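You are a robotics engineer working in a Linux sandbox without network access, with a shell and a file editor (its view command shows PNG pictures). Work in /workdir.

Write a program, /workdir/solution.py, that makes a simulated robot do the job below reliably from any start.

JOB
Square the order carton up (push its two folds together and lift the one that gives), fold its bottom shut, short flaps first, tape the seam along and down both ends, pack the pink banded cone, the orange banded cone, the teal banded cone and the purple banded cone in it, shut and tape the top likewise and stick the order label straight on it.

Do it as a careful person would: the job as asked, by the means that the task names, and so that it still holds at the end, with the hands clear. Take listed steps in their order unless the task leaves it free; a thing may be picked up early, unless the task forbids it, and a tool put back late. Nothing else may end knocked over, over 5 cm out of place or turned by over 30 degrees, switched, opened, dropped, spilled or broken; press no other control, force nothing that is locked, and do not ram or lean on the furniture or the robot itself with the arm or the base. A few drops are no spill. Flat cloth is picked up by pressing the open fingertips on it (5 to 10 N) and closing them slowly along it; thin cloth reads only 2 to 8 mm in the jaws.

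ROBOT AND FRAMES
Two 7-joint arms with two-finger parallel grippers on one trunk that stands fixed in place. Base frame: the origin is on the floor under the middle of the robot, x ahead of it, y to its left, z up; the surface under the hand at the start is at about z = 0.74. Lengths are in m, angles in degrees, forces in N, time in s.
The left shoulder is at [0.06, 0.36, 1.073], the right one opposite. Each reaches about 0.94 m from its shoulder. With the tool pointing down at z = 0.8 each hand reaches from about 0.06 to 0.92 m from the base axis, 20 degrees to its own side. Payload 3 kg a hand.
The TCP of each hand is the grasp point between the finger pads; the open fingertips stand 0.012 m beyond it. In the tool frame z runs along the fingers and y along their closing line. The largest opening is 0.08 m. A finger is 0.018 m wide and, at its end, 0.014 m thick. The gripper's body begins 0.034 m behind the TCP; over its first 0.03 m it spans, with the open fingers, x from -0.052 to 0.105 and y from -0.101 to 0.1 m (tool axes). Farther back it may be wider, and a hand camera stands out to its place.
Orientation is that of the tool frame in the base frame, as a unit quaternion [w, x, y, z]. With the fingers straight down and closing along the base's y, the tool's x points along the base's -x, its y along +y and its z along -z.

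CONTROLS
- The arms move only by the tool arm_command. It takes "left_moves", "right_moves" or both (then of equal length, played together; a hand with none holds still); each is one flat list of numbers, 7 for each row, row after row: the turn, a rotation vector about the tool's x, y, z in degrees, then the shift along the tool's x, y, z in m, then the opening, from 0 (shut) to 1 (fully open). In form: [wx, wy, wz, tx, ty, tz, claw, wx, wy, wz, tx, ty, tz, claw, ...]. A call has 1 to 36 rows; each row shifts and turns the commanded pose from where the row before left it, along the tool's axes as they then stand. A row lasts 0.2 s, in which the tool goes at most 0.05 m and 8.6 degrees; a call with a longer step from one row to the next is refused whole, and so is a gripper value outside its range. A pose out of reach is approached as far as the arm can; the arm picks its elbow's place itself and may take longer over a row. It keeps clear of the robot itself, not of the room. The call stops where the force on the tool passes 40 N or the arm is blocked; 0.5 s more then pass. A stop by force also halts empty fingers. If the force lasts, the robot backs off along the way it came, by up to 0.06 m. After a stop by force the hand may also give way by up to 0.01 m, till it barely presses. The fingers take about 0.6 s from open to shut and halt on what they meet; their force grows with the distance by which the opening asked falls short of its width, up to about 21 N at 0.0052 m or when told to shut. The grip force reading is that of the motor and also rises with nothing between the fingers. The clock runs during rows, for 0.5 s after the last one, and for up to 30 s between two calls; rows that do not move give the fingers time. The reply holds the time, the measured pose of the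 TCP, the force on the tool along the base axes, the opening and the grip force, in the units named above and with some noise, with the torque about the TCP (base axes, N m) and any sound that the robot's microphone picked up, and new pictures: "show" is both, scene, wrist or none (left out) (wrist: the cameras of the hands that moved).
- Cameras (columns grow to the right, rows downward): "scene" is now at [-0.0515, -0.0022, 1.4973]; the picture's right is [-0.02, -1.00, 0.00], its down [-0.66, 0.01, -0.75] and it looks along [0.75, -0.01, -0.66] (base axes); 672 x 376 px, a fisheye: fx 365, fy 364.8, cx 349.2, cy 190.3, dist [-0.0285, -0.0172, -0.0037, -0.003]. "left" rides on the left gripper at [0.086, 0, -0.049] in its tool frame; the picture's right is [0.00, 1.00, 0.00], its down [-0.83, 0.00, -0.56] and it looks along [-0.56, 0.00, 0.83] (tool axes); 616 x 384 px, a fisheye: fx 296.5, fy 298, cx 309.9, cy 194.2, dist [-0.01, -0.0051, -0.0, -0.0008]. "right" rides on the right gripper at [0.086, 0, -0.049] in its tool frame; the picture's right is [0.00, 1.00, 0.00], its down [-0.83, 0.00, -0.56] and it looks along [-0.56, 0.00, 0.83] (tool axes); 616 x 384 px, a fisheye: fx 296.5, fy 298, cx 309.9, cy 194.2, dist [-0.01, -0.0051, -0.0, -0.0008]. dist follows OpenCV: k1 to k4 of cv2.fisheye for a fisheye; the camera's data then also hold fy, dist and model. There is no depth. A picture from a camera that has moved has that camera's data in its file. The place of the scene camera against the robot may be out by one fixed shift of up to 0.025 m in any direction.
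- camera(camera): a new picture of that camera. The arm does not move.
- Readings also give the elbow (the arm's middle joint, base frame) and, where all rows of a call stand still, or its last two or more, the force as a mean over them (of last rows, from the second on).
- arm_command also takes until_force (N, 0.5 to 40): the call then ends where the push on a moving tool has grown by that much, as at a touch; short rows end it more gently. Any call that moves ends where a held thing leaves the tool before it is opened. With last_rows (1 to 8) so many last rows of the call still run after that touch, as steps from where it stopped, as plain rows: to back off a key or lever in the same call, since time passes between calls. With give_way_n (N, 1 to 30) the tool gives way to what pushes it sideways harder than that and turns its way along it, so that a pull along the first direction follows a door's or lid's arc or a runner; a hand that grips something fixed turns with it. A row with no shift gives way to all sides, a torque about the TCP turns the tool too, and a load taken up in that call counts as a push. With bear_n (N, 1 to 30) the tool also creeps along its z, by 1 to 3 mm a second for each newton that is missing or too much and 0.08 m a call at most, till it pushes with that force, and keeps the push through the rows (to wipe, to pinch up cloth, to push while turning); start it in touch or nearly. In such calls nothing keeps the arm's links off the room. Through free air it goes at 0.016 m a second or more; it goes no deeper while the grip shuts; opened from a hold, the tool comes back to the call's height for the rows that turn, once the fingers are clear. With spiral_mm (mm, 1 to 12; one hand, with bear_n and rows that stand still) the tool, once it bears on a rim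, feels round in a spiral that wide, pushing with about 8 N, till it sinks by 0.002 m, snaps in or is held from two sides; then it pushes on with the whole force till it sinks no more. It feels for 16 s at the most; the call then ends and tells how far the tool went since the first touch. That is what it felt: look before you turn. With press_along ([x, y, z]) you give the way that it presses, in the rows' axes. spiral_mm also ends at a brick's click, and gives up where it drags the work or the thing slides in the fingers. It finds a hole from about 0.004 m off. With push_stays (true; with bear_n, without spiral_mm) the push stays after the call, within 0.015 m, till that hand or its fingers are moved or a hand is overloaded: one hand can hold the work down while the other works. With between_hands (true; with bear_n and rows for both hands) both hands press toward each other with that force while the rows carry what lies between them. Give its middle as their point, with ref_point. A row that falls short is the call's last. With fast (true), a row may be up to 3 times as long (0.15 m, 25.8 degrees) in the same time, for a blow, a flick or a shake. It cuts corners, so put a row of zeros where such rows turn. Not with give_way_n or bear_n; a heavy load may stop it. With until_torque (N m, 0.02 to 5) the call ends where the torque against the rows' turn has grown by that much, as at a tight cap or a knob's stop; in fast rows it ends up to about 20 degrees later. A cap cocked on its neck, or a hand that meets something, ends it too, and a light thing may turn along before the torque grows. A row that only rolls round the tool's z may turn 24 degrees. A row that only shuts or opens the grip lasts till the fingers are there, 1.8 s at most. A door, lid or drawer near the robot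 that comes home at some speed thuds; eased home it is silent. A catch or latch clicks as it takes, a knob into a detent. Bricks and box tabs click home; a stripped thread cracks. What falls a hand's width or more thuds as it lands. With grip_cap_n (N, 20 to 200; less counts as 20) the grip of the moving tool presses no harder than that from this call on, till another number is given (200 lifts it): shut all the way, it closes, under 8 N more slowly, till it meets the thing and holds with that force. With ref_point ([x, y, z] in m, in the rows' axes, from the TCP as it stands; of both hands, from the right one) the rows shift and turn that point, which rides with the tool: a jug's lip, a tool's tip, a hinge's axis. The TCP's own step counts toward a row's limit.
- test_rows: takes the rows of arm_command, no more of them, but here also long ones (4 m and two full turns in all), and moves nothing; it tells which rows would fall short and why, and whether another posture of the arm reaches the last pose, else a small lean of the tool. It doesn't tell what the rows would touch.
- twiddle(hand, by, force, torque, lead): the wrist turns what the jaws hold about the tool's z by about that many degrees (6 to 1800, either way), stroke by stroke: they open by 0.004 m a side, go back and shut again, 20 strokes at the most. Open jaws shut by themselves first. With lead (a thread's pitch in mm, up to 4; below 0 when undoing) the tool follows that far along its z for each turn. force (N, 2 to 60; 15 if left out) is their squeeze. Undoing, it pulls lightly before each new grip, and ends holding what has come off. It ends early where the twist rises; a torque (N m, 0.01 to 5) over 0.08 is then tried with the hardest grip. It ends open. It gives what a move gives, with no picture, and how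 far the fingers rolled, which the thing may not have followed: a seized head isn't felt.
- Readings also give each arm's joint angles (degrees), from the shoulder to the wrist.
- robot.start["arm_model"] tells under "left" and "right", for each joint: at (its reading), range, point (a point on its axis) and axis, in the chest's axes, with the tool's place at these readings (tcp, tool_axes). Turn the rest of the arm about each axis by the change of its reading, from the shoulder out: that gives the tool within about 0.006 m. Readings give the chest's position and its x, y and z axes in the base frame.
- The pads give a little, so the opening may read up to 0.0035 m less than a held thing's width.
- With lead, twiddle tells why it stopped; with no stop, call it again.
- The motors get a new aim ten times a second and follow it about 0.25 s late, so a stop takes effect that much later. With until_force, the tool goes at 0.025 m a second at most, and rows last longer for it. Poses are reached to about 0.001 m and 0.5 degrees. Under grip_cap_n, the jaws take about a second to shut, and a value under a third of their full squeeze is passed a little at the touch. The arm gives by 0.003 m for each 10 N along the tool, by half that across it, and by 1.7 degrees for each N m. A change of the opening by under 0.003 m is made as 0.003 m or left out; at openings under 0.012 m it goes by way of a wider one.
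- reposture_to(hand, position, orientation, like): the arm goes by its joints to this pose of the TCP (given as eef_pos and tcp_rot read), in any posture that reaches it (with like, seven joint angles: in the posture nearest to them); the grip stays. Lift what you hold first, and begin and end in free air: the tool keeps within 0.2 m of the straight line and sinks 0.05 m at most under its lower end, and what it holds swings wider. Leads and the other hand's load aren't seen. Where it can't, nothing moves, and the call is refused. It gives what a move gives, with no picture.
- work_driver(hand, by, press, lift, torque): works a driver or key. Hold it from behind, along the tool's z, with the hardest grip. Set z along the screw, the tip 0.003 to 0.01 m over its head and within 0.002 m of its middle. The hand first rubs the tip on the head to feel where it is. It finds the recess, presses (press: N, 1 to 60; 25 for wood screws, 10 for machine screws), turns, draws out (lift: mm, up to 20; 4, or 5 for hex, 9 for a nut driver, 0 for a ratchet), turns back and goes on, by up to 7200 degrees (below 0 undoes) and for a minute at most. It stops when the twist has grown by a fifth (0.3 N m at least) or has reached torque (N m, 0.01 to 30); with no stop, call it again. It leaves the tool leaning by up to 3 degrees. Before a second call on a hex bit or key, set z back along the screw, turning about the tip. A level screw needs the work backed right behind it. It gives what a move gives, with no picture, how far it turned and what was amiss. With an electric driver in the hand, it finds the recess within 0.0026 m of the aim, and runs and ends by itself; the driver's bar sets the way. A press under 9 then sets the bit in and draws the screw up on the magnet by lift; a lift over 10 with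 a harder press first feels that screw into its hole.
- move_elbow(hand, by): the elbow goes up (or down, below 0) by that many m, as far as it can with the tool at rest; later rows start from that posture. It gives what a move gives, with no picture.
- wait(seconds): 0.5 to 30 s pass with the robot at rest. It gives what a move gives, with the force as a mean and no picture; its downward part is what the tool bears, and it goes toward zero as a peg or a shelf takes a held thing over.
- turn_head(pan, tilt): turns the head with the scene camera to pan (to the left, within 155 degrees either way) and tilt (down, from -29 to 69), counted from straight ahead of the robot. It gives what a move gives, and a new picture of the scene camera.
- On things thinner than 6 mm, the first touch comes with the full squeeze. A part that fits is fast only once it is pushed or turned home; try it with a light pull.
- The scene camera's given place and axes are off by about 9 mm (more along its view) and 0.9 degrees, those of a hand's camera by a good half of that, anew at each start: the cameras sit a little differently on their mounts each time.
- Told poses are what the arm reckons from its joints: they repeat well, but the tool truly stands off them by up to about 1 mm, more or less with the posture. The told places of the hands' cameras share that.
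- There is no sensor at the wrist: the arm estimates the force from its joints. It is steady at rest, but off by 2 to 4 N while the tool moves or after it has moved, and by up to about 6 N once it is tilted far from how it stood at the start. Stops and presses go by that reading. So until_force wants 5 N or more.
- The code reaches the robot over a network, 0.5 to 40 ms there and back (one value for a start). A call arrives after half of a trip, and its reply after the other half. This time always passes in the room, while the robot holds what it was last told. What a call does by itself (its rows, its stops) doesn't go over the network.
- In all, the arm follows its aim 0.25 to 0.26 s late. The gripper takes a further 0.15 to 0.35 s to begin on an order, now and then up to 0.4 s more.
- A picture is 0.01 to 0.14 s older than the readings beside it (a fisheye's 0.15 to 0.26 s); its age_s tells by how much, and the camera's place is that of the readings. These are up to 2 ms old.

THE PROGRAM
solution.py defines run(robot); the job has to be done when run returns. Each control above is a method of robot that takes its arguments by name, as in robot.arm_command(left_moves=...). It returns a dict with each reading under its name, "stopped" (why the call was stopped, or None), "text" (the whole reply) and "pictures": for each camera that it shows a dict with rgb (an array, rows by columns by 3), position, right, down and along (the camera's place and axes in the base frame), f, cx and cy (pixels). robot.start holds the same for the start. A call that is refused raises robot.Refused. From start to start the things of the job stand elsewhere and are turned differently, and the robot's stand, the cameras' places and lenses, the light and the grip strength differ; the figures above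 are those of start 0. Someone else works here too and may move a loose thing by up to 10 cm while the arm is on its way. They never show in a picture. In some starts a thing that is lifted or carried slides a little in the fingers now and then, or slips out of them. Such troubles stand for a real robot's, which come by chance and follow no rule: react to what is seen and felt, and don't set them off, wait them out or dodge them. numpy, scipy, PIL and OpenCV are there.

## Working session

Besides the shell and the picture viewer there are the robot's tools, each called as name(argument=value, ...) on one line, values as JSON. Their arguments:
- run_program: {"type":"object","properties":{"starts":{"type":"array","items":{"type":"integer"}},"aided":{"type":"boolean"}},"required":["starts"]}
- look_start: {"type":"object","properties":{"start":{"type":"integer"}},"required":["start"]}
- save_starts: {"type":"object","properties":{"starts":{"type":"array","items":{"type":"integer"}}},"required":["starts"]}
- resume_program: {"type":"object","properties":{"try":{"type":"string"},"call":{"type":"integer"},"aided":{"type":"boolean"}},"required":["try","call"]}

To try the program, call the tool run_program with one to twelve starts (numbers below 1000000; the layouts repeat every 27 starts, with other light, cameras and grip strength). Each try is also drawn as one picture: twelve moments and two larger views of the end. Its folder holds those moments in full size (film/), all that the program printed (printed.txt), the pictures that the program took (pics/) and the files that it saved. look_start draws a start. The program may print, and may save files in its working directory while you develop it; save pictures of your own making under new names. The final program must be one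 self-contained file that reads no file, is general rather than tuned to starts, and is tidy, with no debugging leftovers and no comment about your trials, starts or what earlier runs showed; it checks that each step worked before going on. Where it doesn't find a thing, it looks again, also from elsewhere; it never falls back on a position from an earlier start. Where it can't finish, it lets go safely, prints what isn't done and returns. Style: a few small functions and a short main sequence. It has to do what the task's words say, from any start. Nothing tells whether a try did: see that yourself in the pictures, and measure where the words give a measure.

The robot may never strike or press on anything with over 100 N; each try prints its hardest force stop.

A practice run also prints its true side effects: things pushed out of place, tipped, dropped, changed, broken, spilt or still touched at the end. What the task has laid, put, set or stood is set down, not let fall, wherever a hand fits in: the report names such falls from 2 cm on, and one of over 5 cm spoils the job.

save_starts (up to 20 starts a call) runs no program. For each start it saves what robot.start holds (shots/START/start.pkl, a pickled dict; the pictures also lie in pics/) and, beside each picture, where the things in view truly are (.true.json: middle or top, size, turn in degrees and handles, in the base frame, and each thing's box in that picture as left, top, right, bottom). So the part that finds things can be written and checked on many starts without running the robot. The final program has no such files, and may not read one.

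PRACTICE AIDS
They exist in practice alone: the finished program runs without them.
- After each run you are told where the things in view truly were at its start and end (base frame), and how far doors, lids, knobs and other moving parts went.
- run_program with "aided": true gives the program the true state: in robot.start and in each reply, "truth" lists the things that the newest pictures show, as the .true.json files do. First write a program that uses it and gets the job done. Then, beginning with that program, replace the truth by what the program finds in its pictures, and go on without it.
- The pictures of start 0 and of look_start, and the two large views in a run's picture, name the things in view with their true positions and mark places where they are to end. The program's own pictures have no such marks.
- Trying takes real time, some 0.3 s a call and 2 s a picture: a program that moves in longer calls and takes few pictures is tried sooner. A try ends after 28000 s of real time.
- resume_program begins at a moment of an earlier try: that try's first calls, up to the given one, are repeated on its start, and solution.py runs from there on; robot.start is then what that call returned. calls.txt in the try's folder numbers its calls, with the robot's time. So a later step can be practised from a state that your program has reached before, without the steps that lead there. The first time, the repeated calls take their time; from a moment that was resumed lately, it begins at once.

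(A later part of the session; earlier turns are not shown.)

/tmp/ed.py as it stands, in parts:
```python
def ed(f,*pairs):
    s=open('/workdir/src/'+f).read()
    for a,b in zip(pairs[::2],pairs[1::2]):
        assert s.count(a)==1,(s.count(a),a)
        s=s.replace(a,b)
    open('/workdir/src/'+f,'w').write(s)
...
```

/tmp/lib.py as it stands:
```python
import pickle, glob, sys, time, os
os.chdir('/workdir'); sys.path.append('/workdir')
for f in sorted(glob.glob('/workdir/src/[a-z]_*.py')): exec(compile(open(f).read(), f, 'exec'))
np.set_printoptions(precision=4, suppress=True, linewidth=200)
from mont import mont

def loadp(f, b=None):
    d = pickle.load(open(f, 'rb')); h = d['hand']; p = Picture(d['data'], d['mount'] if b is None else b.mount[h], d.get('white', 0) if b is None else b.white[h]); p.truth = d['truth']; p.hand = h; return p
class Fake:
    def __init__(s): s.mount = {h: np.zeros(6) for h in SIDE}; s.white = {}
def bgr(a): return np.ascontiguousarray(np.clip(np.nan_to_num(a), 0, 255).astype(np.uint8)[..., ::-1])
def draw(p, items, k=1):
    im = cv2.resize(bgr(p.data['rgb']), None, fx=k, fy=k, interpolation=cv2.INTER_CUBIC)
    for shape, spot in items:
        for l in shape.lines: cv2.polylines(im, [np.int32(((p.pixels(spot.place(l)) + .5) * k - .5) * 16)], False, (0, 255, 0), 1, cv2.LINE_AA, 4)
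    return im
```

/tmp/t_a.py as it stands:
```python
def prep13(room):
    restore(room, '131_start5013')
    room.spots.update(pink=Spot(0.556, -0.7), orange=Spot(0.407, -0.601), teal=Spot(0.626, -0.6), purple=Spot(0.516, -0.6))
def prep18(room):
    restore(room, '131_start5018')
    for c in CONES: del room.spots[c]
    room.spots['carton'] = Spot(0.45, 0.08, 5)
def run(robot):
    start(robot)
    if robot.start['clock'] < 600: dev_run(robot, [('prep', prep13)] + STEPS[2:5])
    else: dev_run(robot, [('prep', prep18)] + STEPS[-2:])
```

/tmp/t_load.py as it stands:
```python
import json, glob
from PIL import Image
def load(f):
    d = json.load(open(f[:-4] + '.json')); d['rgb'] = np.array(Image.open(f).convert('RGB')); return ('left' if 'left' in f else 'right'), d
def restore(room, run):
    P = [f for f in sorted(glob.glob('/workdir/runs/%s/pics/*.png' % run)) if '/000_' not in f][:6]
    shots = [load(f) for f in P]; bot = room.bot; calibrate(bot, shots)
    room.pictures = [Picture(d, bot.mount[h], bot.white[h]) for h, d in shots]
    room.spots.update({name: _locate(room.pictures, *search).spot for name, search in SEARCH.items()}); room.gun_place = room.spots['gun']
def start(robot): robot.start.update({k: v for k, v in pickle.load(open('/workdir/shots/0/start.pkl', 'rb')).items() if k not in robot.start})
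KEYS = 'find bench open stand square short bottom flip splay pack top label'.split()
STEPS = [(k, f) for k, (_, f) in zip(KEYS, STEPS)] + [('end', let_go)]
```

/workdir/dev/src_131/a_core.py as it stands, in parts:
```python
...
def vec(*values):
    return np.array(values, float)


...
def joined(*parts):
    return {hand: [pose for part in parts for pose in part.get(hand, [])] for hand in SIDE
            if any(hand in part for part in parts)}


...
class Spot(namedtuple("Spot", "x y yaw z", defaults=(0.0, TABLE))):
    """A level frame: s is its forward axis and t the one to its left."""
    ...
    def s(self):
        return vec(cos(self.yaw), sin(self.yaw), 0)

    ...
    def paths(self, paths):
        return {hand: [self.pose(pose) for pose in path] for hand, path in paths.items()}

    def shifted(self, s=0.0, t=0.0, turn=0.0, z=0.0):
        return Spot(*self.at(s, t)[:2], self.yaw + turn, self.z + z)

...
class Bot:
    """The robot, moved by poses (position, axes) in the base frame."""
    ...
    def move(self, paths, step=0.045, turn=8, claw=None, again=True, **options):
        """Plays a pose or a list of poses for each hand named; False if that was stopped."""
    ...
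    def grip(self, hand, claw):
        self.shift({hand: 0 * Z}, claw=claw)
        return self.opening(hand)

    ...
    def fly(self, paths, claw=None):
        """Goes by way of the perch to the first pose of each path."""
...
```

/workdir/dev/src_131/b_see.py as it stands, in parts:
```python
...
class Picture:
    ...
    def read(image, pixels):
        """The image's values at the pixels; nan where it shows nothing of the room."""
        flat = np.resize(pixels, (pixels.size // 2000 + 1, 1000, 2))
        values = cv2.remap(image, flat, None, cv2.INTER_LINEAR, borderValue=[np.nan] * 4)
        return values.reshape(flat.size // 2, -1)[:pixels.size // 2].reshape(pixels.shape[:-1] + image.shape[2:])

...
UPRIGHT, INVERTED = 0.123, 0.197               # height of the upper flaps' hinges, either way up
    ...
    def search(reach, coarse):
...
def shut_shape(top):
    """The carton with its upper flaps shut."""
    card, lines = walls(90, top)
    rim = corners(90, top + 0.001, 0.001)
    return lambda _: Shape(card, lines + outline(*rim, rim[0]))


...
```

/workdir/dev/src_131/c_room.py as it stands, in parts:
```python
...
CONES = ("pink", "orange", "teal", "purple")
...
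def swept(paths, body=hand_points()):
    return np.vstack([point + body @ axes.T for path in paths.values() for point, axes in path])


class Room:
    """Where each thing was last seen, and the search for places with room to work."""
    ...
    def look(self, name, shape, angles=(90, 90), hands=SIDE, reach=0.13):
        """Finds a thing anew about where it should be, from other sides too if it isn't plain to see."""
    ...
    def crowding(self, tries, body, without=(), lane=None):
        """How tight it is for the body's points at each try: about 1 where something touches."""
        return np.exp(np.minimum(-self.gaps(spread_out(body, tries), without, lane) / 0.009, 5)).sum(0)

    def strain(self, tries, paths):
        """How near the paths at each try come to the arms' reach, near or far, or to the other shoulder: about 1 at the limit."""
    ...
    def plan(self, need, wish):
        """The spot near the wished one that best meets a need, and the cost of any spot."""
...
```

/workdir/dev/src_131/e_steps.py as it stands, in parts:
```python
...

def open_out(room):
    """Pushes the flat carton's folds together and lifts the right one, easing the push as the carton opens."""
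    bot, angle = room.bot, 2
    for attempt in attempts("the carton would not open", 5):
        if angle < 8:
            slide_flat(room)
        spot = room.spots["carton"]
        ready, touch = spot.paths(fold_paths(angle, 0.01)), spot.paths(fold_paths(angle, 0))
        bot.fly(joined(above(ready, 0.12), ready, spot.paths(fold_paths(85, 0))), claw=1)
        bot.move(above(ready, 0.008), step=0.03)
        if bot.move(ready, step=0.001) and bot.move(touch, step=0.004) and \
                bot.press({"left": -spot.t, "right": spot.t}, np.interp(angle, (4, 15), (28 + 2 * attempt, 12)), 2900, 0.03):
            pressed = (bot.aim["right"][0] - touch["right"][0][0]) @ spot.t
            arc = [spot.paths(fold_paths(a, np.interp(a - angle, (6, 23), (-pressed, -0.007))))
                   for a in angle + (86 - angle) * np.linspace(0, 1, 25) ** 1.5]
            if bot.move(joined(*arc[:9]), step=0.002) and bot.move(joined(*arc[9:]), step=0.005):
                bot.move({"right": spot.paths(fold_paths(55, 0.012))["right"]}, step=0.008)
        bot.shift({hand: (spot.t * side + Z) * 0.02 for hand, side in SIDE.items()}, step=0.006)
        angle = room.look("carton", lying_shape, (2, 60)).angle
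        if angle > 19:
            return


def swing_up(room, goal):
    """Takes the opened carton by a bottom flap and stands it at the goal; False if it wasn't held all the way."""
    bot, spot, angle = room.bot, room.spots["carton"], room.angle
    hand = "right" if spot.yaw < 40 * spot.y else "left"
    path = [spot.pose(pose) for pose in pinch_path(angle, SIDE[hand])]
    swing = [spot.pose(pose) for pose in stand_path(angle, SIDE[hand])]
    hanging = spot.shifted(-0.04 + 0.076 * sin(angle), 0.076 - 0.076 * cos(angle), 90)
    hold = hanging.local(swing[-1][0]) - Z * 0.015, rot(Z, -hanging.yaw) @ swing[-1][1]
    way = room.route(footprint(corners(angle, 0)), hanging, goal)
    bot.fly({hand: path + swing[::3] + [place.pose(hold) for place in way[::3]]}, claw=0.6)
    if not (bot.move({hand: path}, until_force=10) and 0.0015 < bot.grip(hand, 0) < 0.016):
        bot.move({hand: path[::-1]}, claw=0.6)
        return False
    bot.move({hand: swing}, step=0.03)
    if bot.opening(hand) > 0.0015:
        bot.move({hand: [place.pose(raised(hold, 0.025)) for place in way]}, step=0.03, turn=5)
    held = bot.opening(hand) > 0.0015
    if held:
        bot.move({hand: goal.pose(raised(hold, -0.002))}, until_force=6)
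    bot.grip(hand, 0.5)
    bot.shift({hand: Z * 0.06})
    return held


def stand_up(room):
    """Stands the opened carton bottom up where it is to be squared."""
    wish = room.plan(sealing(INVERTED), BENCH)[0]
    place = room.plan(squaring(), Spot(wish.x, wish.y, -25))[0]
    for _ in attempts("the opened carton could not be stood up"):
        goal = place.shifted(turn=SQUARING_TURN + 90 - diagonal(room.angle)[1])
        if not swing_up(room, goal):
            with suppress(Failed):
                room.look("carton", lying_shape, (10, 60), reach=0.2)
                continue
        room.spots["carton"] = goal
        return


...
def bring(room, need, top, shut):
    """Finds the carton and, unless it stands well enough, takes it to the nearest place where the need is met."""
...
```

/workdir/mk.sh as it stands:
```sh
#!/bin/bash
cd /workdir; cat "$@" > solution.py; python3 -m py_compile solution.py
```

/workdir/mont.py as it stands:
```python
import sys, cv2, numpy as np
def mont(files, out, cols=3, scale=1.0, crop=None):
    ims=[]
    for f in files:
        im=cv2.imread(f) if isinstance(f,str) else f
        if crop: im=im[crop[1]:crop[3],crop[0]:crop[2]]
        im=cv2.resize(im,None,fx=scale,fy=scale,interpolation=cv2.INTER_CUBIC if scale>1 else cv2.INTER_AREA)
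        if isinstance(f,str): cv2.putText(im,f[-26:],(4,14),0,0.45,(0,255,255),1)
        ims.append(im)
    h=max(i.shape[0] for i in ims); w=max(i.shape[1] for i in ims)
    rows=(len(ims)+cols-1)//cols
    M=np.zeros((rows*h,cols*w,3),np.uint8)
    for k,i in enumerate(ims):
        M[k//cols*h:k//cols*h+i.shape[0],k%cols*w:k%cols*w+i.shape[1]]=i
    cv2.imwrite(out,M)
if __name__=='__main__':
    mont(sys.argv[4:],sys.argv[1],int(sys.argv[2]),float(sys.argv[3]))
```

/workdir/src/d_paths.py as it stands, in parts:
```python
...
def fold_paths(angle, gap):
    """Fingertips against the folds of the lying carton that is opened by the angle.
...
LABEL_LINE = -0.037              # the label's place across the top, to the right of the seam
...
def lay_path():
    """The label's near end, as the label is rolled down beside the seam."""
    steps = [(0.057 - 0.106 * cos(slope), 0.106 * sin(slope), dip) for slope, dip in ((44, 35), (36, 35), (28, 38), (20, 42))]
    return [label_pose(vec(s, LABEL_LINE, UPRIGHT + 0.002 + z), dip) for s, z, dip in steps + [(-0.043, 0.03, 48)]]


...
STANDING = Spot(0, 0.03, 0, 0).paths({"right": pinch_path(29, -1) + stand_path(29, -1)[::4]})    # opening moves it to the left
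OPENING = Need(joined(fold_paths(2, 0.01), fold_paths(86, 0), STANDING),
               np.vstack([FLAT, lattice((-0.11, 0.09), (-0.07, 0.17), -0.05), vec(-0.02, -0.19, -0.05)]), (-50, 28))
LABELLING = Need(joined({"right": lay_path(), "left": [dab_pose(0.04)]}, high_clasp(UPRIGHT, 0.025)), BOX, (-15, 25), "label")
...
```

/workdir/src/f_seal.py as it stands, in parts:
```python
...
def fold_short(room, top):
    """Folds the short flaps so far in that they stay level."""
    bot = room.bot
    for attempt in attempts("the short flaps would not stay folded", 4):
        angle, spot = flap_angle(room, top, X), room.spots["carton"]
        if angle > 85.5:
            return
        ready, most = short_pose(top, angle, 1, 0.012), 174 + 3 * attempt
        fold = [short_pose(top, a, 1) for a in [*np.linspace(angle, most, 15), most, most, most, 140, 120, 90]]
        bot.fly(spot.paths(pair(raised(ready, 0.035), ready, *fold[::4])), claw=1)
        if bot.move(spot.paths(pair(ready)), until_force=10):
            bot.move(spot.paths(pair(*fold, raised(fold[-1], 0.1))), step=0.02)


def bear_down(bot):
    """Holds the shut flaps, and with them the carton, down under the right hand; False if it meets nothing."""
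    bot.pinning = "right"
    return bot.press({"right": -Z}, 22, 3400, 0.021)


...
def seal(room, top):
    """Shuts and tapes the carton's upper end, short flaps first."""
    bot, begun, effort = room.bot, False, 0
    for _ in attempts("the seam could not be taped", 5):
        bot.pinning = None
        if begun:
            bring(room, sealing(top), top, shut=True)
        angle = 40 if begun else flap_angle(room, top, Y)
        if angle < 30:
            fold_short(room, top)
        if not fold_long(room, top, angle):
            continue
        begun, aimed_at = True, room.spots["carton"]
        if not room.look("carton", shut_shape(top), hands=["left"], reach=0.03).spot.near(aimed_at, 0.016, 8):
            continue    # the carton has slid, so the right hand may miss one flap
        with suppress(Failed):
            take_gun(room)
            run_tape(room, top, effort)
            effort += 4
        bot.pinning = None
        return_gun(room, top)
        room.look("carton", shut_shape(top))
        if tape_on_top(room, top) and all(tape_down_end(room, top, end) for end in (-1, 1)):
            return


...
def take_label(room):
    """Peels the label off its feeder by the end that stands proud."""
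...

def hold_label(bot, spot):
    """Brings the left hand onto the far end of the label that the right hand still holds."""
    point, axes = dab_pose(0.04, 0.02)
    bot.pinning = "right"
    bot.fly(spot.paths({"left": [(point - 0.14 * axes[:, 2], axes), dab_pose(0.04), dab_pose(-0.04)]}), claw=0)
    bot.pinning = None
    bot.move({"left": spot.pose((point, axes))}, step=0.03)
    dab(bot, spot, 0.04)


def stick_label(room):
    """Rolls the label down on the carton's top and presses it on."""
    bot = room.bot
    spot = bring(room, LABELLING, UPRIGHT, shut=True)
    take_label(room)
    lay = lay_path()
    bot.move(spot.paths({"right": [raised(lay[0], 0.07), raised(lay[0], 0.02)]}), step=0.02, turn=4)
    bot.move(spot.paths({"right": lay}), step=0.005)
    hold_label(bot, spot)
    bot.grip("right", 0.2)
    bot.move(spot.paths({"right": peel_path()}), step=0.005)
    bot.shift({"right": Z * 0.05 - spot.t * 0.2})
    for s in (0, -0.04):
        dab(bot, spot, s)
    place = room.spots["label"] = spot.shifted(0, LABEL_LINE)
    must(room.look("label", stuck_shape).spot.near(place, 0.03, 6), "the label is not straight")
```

```bash
cd /workdir; cat > /tmp/o1.py <<'E'
exec(open('/tmp/lib.py').read())
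ST=pickle.load(open('shots/0/start.pkl','rb'))
class Rob: start=ST; Refused=KeyError
R=pickle.load(open('/tmp/rooms27.pkl','rb'))
bot=Bot(Rob)
fmt=lambda s:'%.0f,%.0f,%.0f'%(s[0]*1000,s[1]*1000,s[2])
def terms(room,sp,need):
    T=vec(*sp[:3],0)[None]
    body=np.vstack([need.body, swept(need.paths)])
    return room.crowding(T,body,CONES)[0], room.strain(T,joined(fold_paths(2, 0.01), fold_paths(86, 0)))[0], room.strain(T,STANDING)[0]
for k in R:
    room=Room(bot); room.spots={n:Spot(*v) for n,v in R[k].items()}
    sp,c=room.plan(OPENING,room.spots['carton'])
    pose=sp.paths(STANDING)['right'][0]; w=pose[0]-0.207*pose[1][:,2]
    print(k,fmt(room.spots['carton']),'->',fmt(sp),'%.2f'%c(sp),np.round(terms(room,sp,OPENING),2),np.round(w,3),'L %.3f R %.3f'%(np.hypot(w[0]-.06,w[1]-.36),np.linalg.norm(w-[.06,-.36,1.073])))
E
time python3 /tmp/o1.py
```

```text
10 523,135,11 -> 469,97,-43 1.32 [0.51 0.   0.28] [0.293 0.378 1.027] L 0.234 R 0.775
12 520,102,-4 -> 433,7,-49 1.29 [0.34 0.02 0.28] [0.288 0.305 1.027] L 0.234 R 0.705
13 591,219,-10 -> 480,106,-41 0.92 [0.16 0.   0.29] [0.293 0.38  1.027] L 0.234 R 0.777
2 589,160,9 -> 507,53,-41 0.65 [0.07 0.   0.04] [0.323 0.329 1.027] L 0.265 R 0.739
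23 467,125,6 -> 485,75,-43 0.69 [0.1 0.  0.1] [0.31  0.356 1.027] L 0.250 R 0.760
25 726,130,7 -> 530,-17,-13 0.57 [0.05 0.   0.01] [0.238 0.14  1.027] L 0.283 R 0.533
26 486,95,-28 -> 492,108,-39 0.53 [0.15 0.   0.22] [0.297 0.376 1.027] L 0.238 R 0.774
6 535,119,21 -> 534,-33,-9 0.44 [0.05 0.   0.02] [0.23  0.1   1.027] L 0.311 R 0.493
0 561,161,-12 -> 553,66,-36 2.82 [3.12 0.   0.02] [0.343 0.323 1.027] L 0.286 R 0.741
1 553,133,27 -> 528,80,-37 0.76 [0.2  0.   0.04] [0.323 0.341 1.027] L 0.264 R 0.750
3 657,145,4 -> 567,21,-8 0.38 [0.05 0.   0.01] [0.262 0.152 1.027] L 0.290 R 0.553
4 647,-27,35 -> 524,-136,-13 0.55 [0.07 0.   0.02] [0.231 0.021 1.027] L 0.380 R 0.420
5 623,38,-25 -> 584,16,-30 0.23 [0.12 0.   0.  ] [0.35  0.251 1.027] L 0.310 R 0.678
7 654,-17,13 -> 597,-120,-5 0.33 [0.06 0.   0.  ] [ 0.284 -0.009  1.027] L 0.432 R 0.419
8 711,90,-14 -> 626,-16,-28 0.36 [0.06 0.   0.  ] [0.384 0.21  1.027] L 0.357 R 0.657
9 631,-9,-26 -> 565,-59,-31 0.31 [0.11 0.   0.  ] [0.332 0.178 1.027] L 0.328 R 0.604
11 580,21,30 -> 526,-126,-22 0.54 [0.06 0.   0.  ] [0.26  0.071 1.027] L 0.351 R 0.477
14 698,138,11 -> 643,41,-33 0.85 [0.36 0.   0.06] [0.42  0.287 1.027] L 0.368 R 0.742
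15 574,64,2 -> 519,12,-42 0.74 [0.28 0.   0.01] [0.337 0.29  1.027] L 0.286 R 0.708
16 655,100,0 -> 557,-4,-2 0.35 [0.06 0.   0.01] [0.24  0.091 1.027] L 0.323 R 0.488
17 535,168,-13 -> 561,40,-31 0.36 [0.04 0.   0.01] [0.33  0.278 1.027] L 0.282 R 0.694
18 453,193,-3 -> 453,103,-44 3.62 [3.25 0.   0.49] [0.284 0.388 1.027] L 0.226 R 0.782
19 691,111,-7 -> 623,26,-32 0.49 [0.17 0.   0.01] [0.394 0.266 1.027] L 0.347 R 0.711
20 526,143,14 -> 508,69,-41 3.05 [3.12 0.   0.05] [0.32  0.343 1.027] L 0.261 R 0.751
21 598,142,13 -> 567,94,-35 0.91 [0.42 0.   0.1 ] [0.352 0.347 1.027] L 0.292 R 0.766
22 596,40,2 -> 521,-25,-34 0.56 [0.2  0.   0.02] [0.302 0.224 1.027] L 0.277 R 0.634
24 594,146,-1 -> 573,8,-27 0.40 [0.05 0.   0.  ] [0.326 0.229 1.027] L 0.296 R 0.647
real	0m13.740s
user	0m11.224s
sys	0m2.717s
```

```bash
cd /workdir; grep -h "fit seal/look" runs/1[012]*/log.txt | grep " a90 " | awk '{print $3,$4,$5,$6,$7,$8,$9,$10,$11,$12,$13}' | python3 -c "
import sys,re,numpy as np
E=[]
for l in sys.stdin:
    m=re.search(r'card (\S+) a90 c(\S+) s(\S+) guess \S+ true (\S+)',l)
    if m and m[4]!='?':
        a=np.array(m[1].split(','),float);b=np.array(m[4].split(','),float);d=a-b;d[2]=(d[2]+45)%90-45;E.append(d)
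E=np.array(E);print(len(E),np.percentile(abs(E),[50,90,99,100],axis=0))
"; python3 - <<'E'
import pickle
R=pickle.load(open('/tmp/rooms27.pkl','rb'))
print([(k,[round(float(v),2) for v in R[k]['label'][:3]]) for k in R])
E
cat > /tmp/e_fix.py <<'E'
exec(open('/tmp/ed.py').read())
ed('e_steps.py',
'''def open_out(room):
    """Pushes the flat carton's folds together and lifts the right one, easing the push as the carton opens."""
    bot, angle = room.bot, 2
''','''def open_out(room, angle=2):
    """Pushes the flat carton's folds together and lifts the right one, easing the push as the carton opens."""
    bot = room.bot
''',
'''    if not (bot.move({hand: path}, until_force=10) and 0.0015 < bot.grip(hand, 0) < 0.016):
''','''    if not (all(bot.move({hand: pose}, until_force=10) for pose in path[1:]) and 0.0015 < bot.grip(hand, 0) < 0.016):
''',
'''                room.look("carton", lying_shape, (10, 60), reach=0.2)
                continue
''','''                if room.look("carton", lying_shape, (2, 60), reach=0.2).angle < 19:
                    open_out(room, room.angle)
                continue
''')
ed('f_seal.py',
'''    bot.pinning = "right"
    bot.fly(spot.paths({"left": [(point - 0.14''','''    bot.fly(spot.paths({"left": [(point - 0.14''',
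'''    bot.pinning = None
    bot.move({"left": spot.pose((point, axes))}, step=0.03)
''','''    bot.move({"left": spot.pose((point, axes))}, step=0.03)
''',
'''    bot = room.bot
    spot = bring(room, LABELLING, UPRIGHT, shut=True)
    take_label(room)
    lay = lay_path()
''','''    bot, lay = room.bot, lay_path()
    bring(room, LABELLING, UPRIGHT, shut=True)
    take_label(room)
    bot.pinning = "right"
    spot = room.look("carton", shut_shape(UPRIGHT), hands=["left"]).spot    # the wrist passes close to it at the feeder
''',
'''    hold_label(bot, spot)
    bot.grip("right", 0.2)
''','''    hold_label(bot, spot)
    bot.pinning = None
    bot.grip("right", 0.2)
''',
'''    place = room.spots["label"] = spot.shifted(0, LABEL_LINE)
''','''    place = room.spots["label"] = room.look("carton", shut_shape(UPRIGHT)).spot.shifted(0, LABEL_LINE)
''')
E
python3 /tmp/e_fix.py && ./mk.sh src/[a-z]_*.py src/dbg.py /tmp/t_load.py /tmp/t_a.py
```

```text
36 [[1.    1.    0.75 ]
 [2.5   2.    1.15 ]
 [3.    3.65  1.725]
 [3.    4.    1.9  ]]
[('10', [0.56, -0.11, 3.73]), ('12', [0.61, -0.15, 8.0]), ('13', [0.62, -0.06, -9.74]), ('2', [0.66, -0.13, -6.25]), ('23', [0.62, -0.1, -21.09]), ('25', [0.73, -0.17, 4.16]), ('26', [0.64, -0.05, -3.01]), ('6', [0.74, -0.15, 4.01]), ('0', [0.68, -0.15, 0.0]), ('1', [0.67, -0.1, 26.0]), ('3', [0.77, -0.09, -11.0]), ('4', [0.72, -0.27, -3.0]), ('5', [0.74, -0.14, -22.0]), ('7', [0.78, -0.35, -12.0]), ('8', [0.8, -0.2, 4.0]), ('9', [0.74, -0.2, -11.0]), ('11', [0.71, -0.32, 19.0]), ('14', [0.79, -0.11, -9.0]), ('15', [0.61, -0.2, -23.0]), ('16', [0.77, -0.17, 0.0]), ('17', [0.71, -0.16, -25.0]), ('18', [0.6, -0.06, 5.0]), ('19', [0.77, -0.17, 9.0]), ('20', [0.66, -0.12, 14.0]), ('21', [0.69, -0.1, 10.0]), ('22', [0.64, -0.22, -24.0]), ('24',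 [0.74, -0.13, -28.0])]
```

resume_program(try="131_start5013", call=247, aided=true)

```text
start 5013: the program ran to its end; ended at 633 s after 111 calls; force stops 0; side effects: none; picture: runs/134_start5013/film.png
truly, at the start (base frame, m): pink banded cone middle [0.455, -0.083, 0.787], turned 139.0 degrees; order carton inside top [0.402, 0.271, 0.818], turned -93.0 degrees; orange banded cone middle [0.583, -0.242, 0.787], turned -137.0 degrees; teal banded cone middle [0.364, -0.031, 0.787], turned -119.0 degrees; purple banded cone middle [0.369, -0.171, 0.787], turned 125.0 degrees; order label middle [0.599, -0.057, 0.815], turned -85.0 degrees; order carton left top flap middle [0.554, 0.293, 0.748], turned to 0.0 degrees (shut 90.0, open 0.0); order carton front top flap middle [0.556, 0.262, 0.742], turned to 0.0 degrees (shut 90.0, open 0.0); order carton back top flap middle [0.547, 0.113, 0.751], turned to 0.0 degrees (shut 90.0, open 0.0); order carton left wall middle [0.459, 0.298, 0.748], turned to 2.0 degrees (shut 90.0, open 0.0); order carton back wall middle [0.448, 0.119, 0.751], turned to 178.0 degrees (shut 90.0, open 0.0); order carton right top flap middle [0.541, 0.083, 0.744], turned to -0.0 degrees (shut 90.0, open 0.0); order carton right wall middle [0.446, 0.088, 0.744], turned to 2.0 degrees (shut 90.0, open 0.0); order carton left bottom flap middle [0.364, 0.304, 0.748], turned to 0.0 degrees (shut 90.0, open 0.0); order carton front bottom flap middle [0.358, 0.274, 0.742], turned to 0.0 degrees (shut 90.0, open 0.0); order carton back bottom flap middle [0.349, 0.124, 0.751], turned to 0.0 degrees (shut 90.0, open 0.0)
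truly, at the end (base frame, m): order carton middle [0.448, 0.181, 0.876], turned -149.0 degrees; pink banded cone middle [0.556, -0.7, 0.787], turned 140.0 degrees; order carton inside top [0.487, 0.115, 0.931], turned -149.0 degrees; orange banded cone middle [0.407, -0.601, 0.787], turned -143.0 degrees; teal banded cone middle [0.626, -0.6, 0.787], turned -118.0 degrees; purple banded cone middle [0.516, -0.599, 0.787], turned 125.0 degrees; order label middle [0.599, -0.057, 0.815], turned -85.0 degrees; order carton front bottom flap middle [0.448, 0.181, 0.975], turned to 0.1 degrees (shut 90.0, open 0.0); order carton back bottom flap middle [0.536, 0.052, 0.975], turned to -4.2 degrees (shut 90.0, open 0.0); order carton right bottom flap middle [0.399, 0.063, 0.971], turned to -0.0 degrees (shut 90.0, open 0.0); order carton left bottom flap middle [0.583, 0.172, 0.971], turned to 0.0 degrees (shut 90.0, open 0.0); order carton back wall middle [0.535, 0.054, 0.876], turned to 86.2 degrees (shut 90.0, open 0.0); order carton right wall middle [0.4, 0.063, 0.876], turned to 93.8 degrees (shut 90.0, open 0.0); order carton left wall middle [0.583, 0.172, 0.876], turned to 93.8 degrees (shut 90.0, open 0.0); order carton front top flap middle [0.448, 0.181, 0.778], turned to 0.8 degrees (shut 90.0, open 0.0); order carton back top flap middle [0.535, 0.054, 0.778], turned to -0.3 degrees (shut 90.0, open 0.0)
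truly, parts that move: order carton left top flap turns from 90 (shut) to 0 (open) degrees: 0 at the start, -1.5 to 0 on the way, -1.4 at the end; order carton front top flap turns from 90 (shut) to 0 (open) degrees: 0 at the start, 0 to 1.4 on the way, 0.8 at the end; order carton back top flap turns from 90 (shut) to 0 (open) degrees: 0 at the start, -0.8 to 0 on the way, -0.3 at the end; order carton left wall turns from 90 (shut) to 0 (open) degrees: 2 at the start, 2 to 135 on the way, 93.8 at the end; order carton back wall turns from 90 (shut) to 0 (open) degrees: 178 at the start, 45 to 178 on the way, 86.2 at the end; order carton right top flap turns from 90 (shut) to 0 (open) degrees: -0 at the start, -0 to 1.3 on the way, 1.3 at the end; order carton right wall turns from 90 (shut) to 0 (open) degrees: 2 at the start, 2 to 135 on the way, 93.8 at the end; order carton left bottom flap turns from 90 (shut) to 0 (open) degrees: 0 at the start, 0 to 0 on the way, 0 at the end
```

resume_program(try="131_start5018", call=769, aided=true)

```text
start 5018: the program ran to its end; ended at 1403 s after 67 calls; force stops 0; side effects: none; picture: runs/135_start5018/film.png
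truly, at the start (base frame, m): pink banded cone middle [0.34, -0.103, 0.787], turned -3.0 degrees; order carton inside top [0.404, 0.194, 0.818], turned -84.0 degrees; orange banded cone middle [0.503, -0.168, 0.787], turned 64.0 degrees; teal banded cone middle [0.644, 0.068, 0.787], turned 112.0 degrees; purple banded cone middle [0.49, -0.287, 0.787], turned -40.0 degrees; order label middle [0.618, -0.103, 0.815], turned -112.0 degrees; order carton left top flap middle [0.549, 0.24, 0.748], turned to 0.0 degrees (shut 90.0, open 0.0); order carton front top flap middle [0.556, 0.211, 0.742], turned to 0.0 degrees (shut 90.0, open 0.0); label feeder middle [0.642, -0.113, 0.777], turned -112.0 degrees; order carton left wall middle [0.455, 0.23, 0.748], turned to 2.0 degrees (shut 90.0, open 0.0); order carton back top flap middle [0.573, 0.062, 0.751], turned to 0.0 degrees (shut 90.0, open 0.0); order carton back wall middle [0.474, 0.051, 0.751], turned to 178.0 degrees (shut 90.0, open 0.0); order carton right top flap middle [0.572, 0.032, 0.744], turned to -0.0 degrees (shut 90.0, open 0.0); red tape gun middle [0.577, 0.434, 0.769], turned 0.0 degrees; order carton left bottom flap middle [0.361, 0.22, 0.748], turned to 0.0 degrees (shut 90.0, open 0.0); order carton right wall middle [0.478, 0.021, 0.744], turned to 2.0 degrees (shut 90.0, open 0.0)
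truly, at the end (base frame, m): order carton middle [0.477, 0.211, 0.802], turned 13.0 degrees; order label middle [0.505, 0.099, 0.865], turned -77.0 degrees; order carton front top flap middle [0.486, 0.174, 0.863], turned to 90.2 degrees (shut 90.0, open 0.0); order carton right top flap middle [0.559, 0.152, 0.859], turned to 90.0 degrees (shut 90.0, open 0.0); order carton back top flap middle [0.5, 0.098, 0.863], turned to 90.3 degrees (shut 90.0, open 0.0); order carton left top flap middle [0.426, 0.119, 0.859], turned to 90.0 degrees (shut 90.0, open 0.0); order carton left wall middle [0.389, 0.111, 0.802], turned to 91.2 degrees (shut 90.0, open 0.0); order carton back wall middle [0.508, 0.06, 0.802], turned to 88.8 degrees (shut 90.0, open 0.0)
truly, parts that move: order carton left top flap turns from 90 (shut) to 0 (open) degrees: 0 at the start, 0 to 90 on the way, 90 at the end; order carton front top flap turns from 90 (shut) to 0 (open) degrees: 0 at the start, 0 to 90.3 on the way, 90.2 at the end; order carton left wall turns from 90 (shut) to 0 (open) degrees: 2 at the start, 2 to 91.2 on the way, 91.2 at the end; order carton back top flap turns from 90 (shut) to 0 (open) degrees: 0 at the start, 0 to 90.3 on the way, 90.3 at the end; order carton back wall turns from 90 (shut) to 0 (open) degrees: 178 at the start, 88.8 to 178 on the way, 88.8 at the end; order carton right top flap turns from 90 (shut) to 0 (open) degrees: -0 at the start, -0 to 90 on the way, 90 at the end; order carton left bottom flap turns from 90 (shut) to 0 (open) degrees: 0 at the start, 0 to 0 on the way, 0 at the end; order carton right wall turns from 90 (shut) to 0 (open) degrees: 2 at the start, 2 to 91.2 on the way, 91.2 at the end
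```

```bash
cd /workdir; grep -E "AGAIN|SHORT|fit stick|fit stand|Failed" runs/134_start5013/log.txt runs/135_start5018/log.txt | cut -c1-210; ./mk.sh src/[a-z]_*.py && cp -r src dev/src_136 && wc -l solution.py && awk 'length>130' solution.py | wc -l
```

```text
runs/134_start5013/log.txt:AGAIN the flat carton could not be slid into the open
runs/134_start5013/log.txt:  SHORT swing_up/fly right  row 10 (row 10: the arm is stretched; short by 0.011 m and 0.0 degrees)
runs/134_start5013/log.txt:  SHORT swing_up/fly right  row 1 (row 1: the arm is stretched; short by 0.011 m and 0.0 degrees)
runs/134_start5013/log.txt:  SHORT stand_up/swing_up right  row 2 (row 2: the arm is stretched; short by 0.023 m and 0.0 degrees)
runs/134_start5013/log.txt:  SHORT stand_up/swing_up right  row 1 (row 1: the arm is stretched; short by 0.012 m and 0.0 degrees)
runs/135_start5018/log.txt:  fit stick_label/look [5, 6] card 495,137,12.5 a90 c1.00 s0.50 guess 461,135,2.6 true 494,138,13.3 btf=90 bw=89 ftf=90 ltf=90 lw=91 rtf=90 rw=91
runs/135_start5018/log.txt:  fit stick_label/look [7, 8] card 494,136,12.5 a90 c1.00 s0.55 guess 495,137,12.5 true 492,136,13.3 btf=90 bw=89 ftf=90 ltf=90 lw=91 rtf=90 rw=91
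runs/135_start5018/log.txt:  fit stick_label/look [9, 10] white 506,99,12.7 a90 c1.00 s0.81 guess 502,100,12.5
1737 solution.py
0
```

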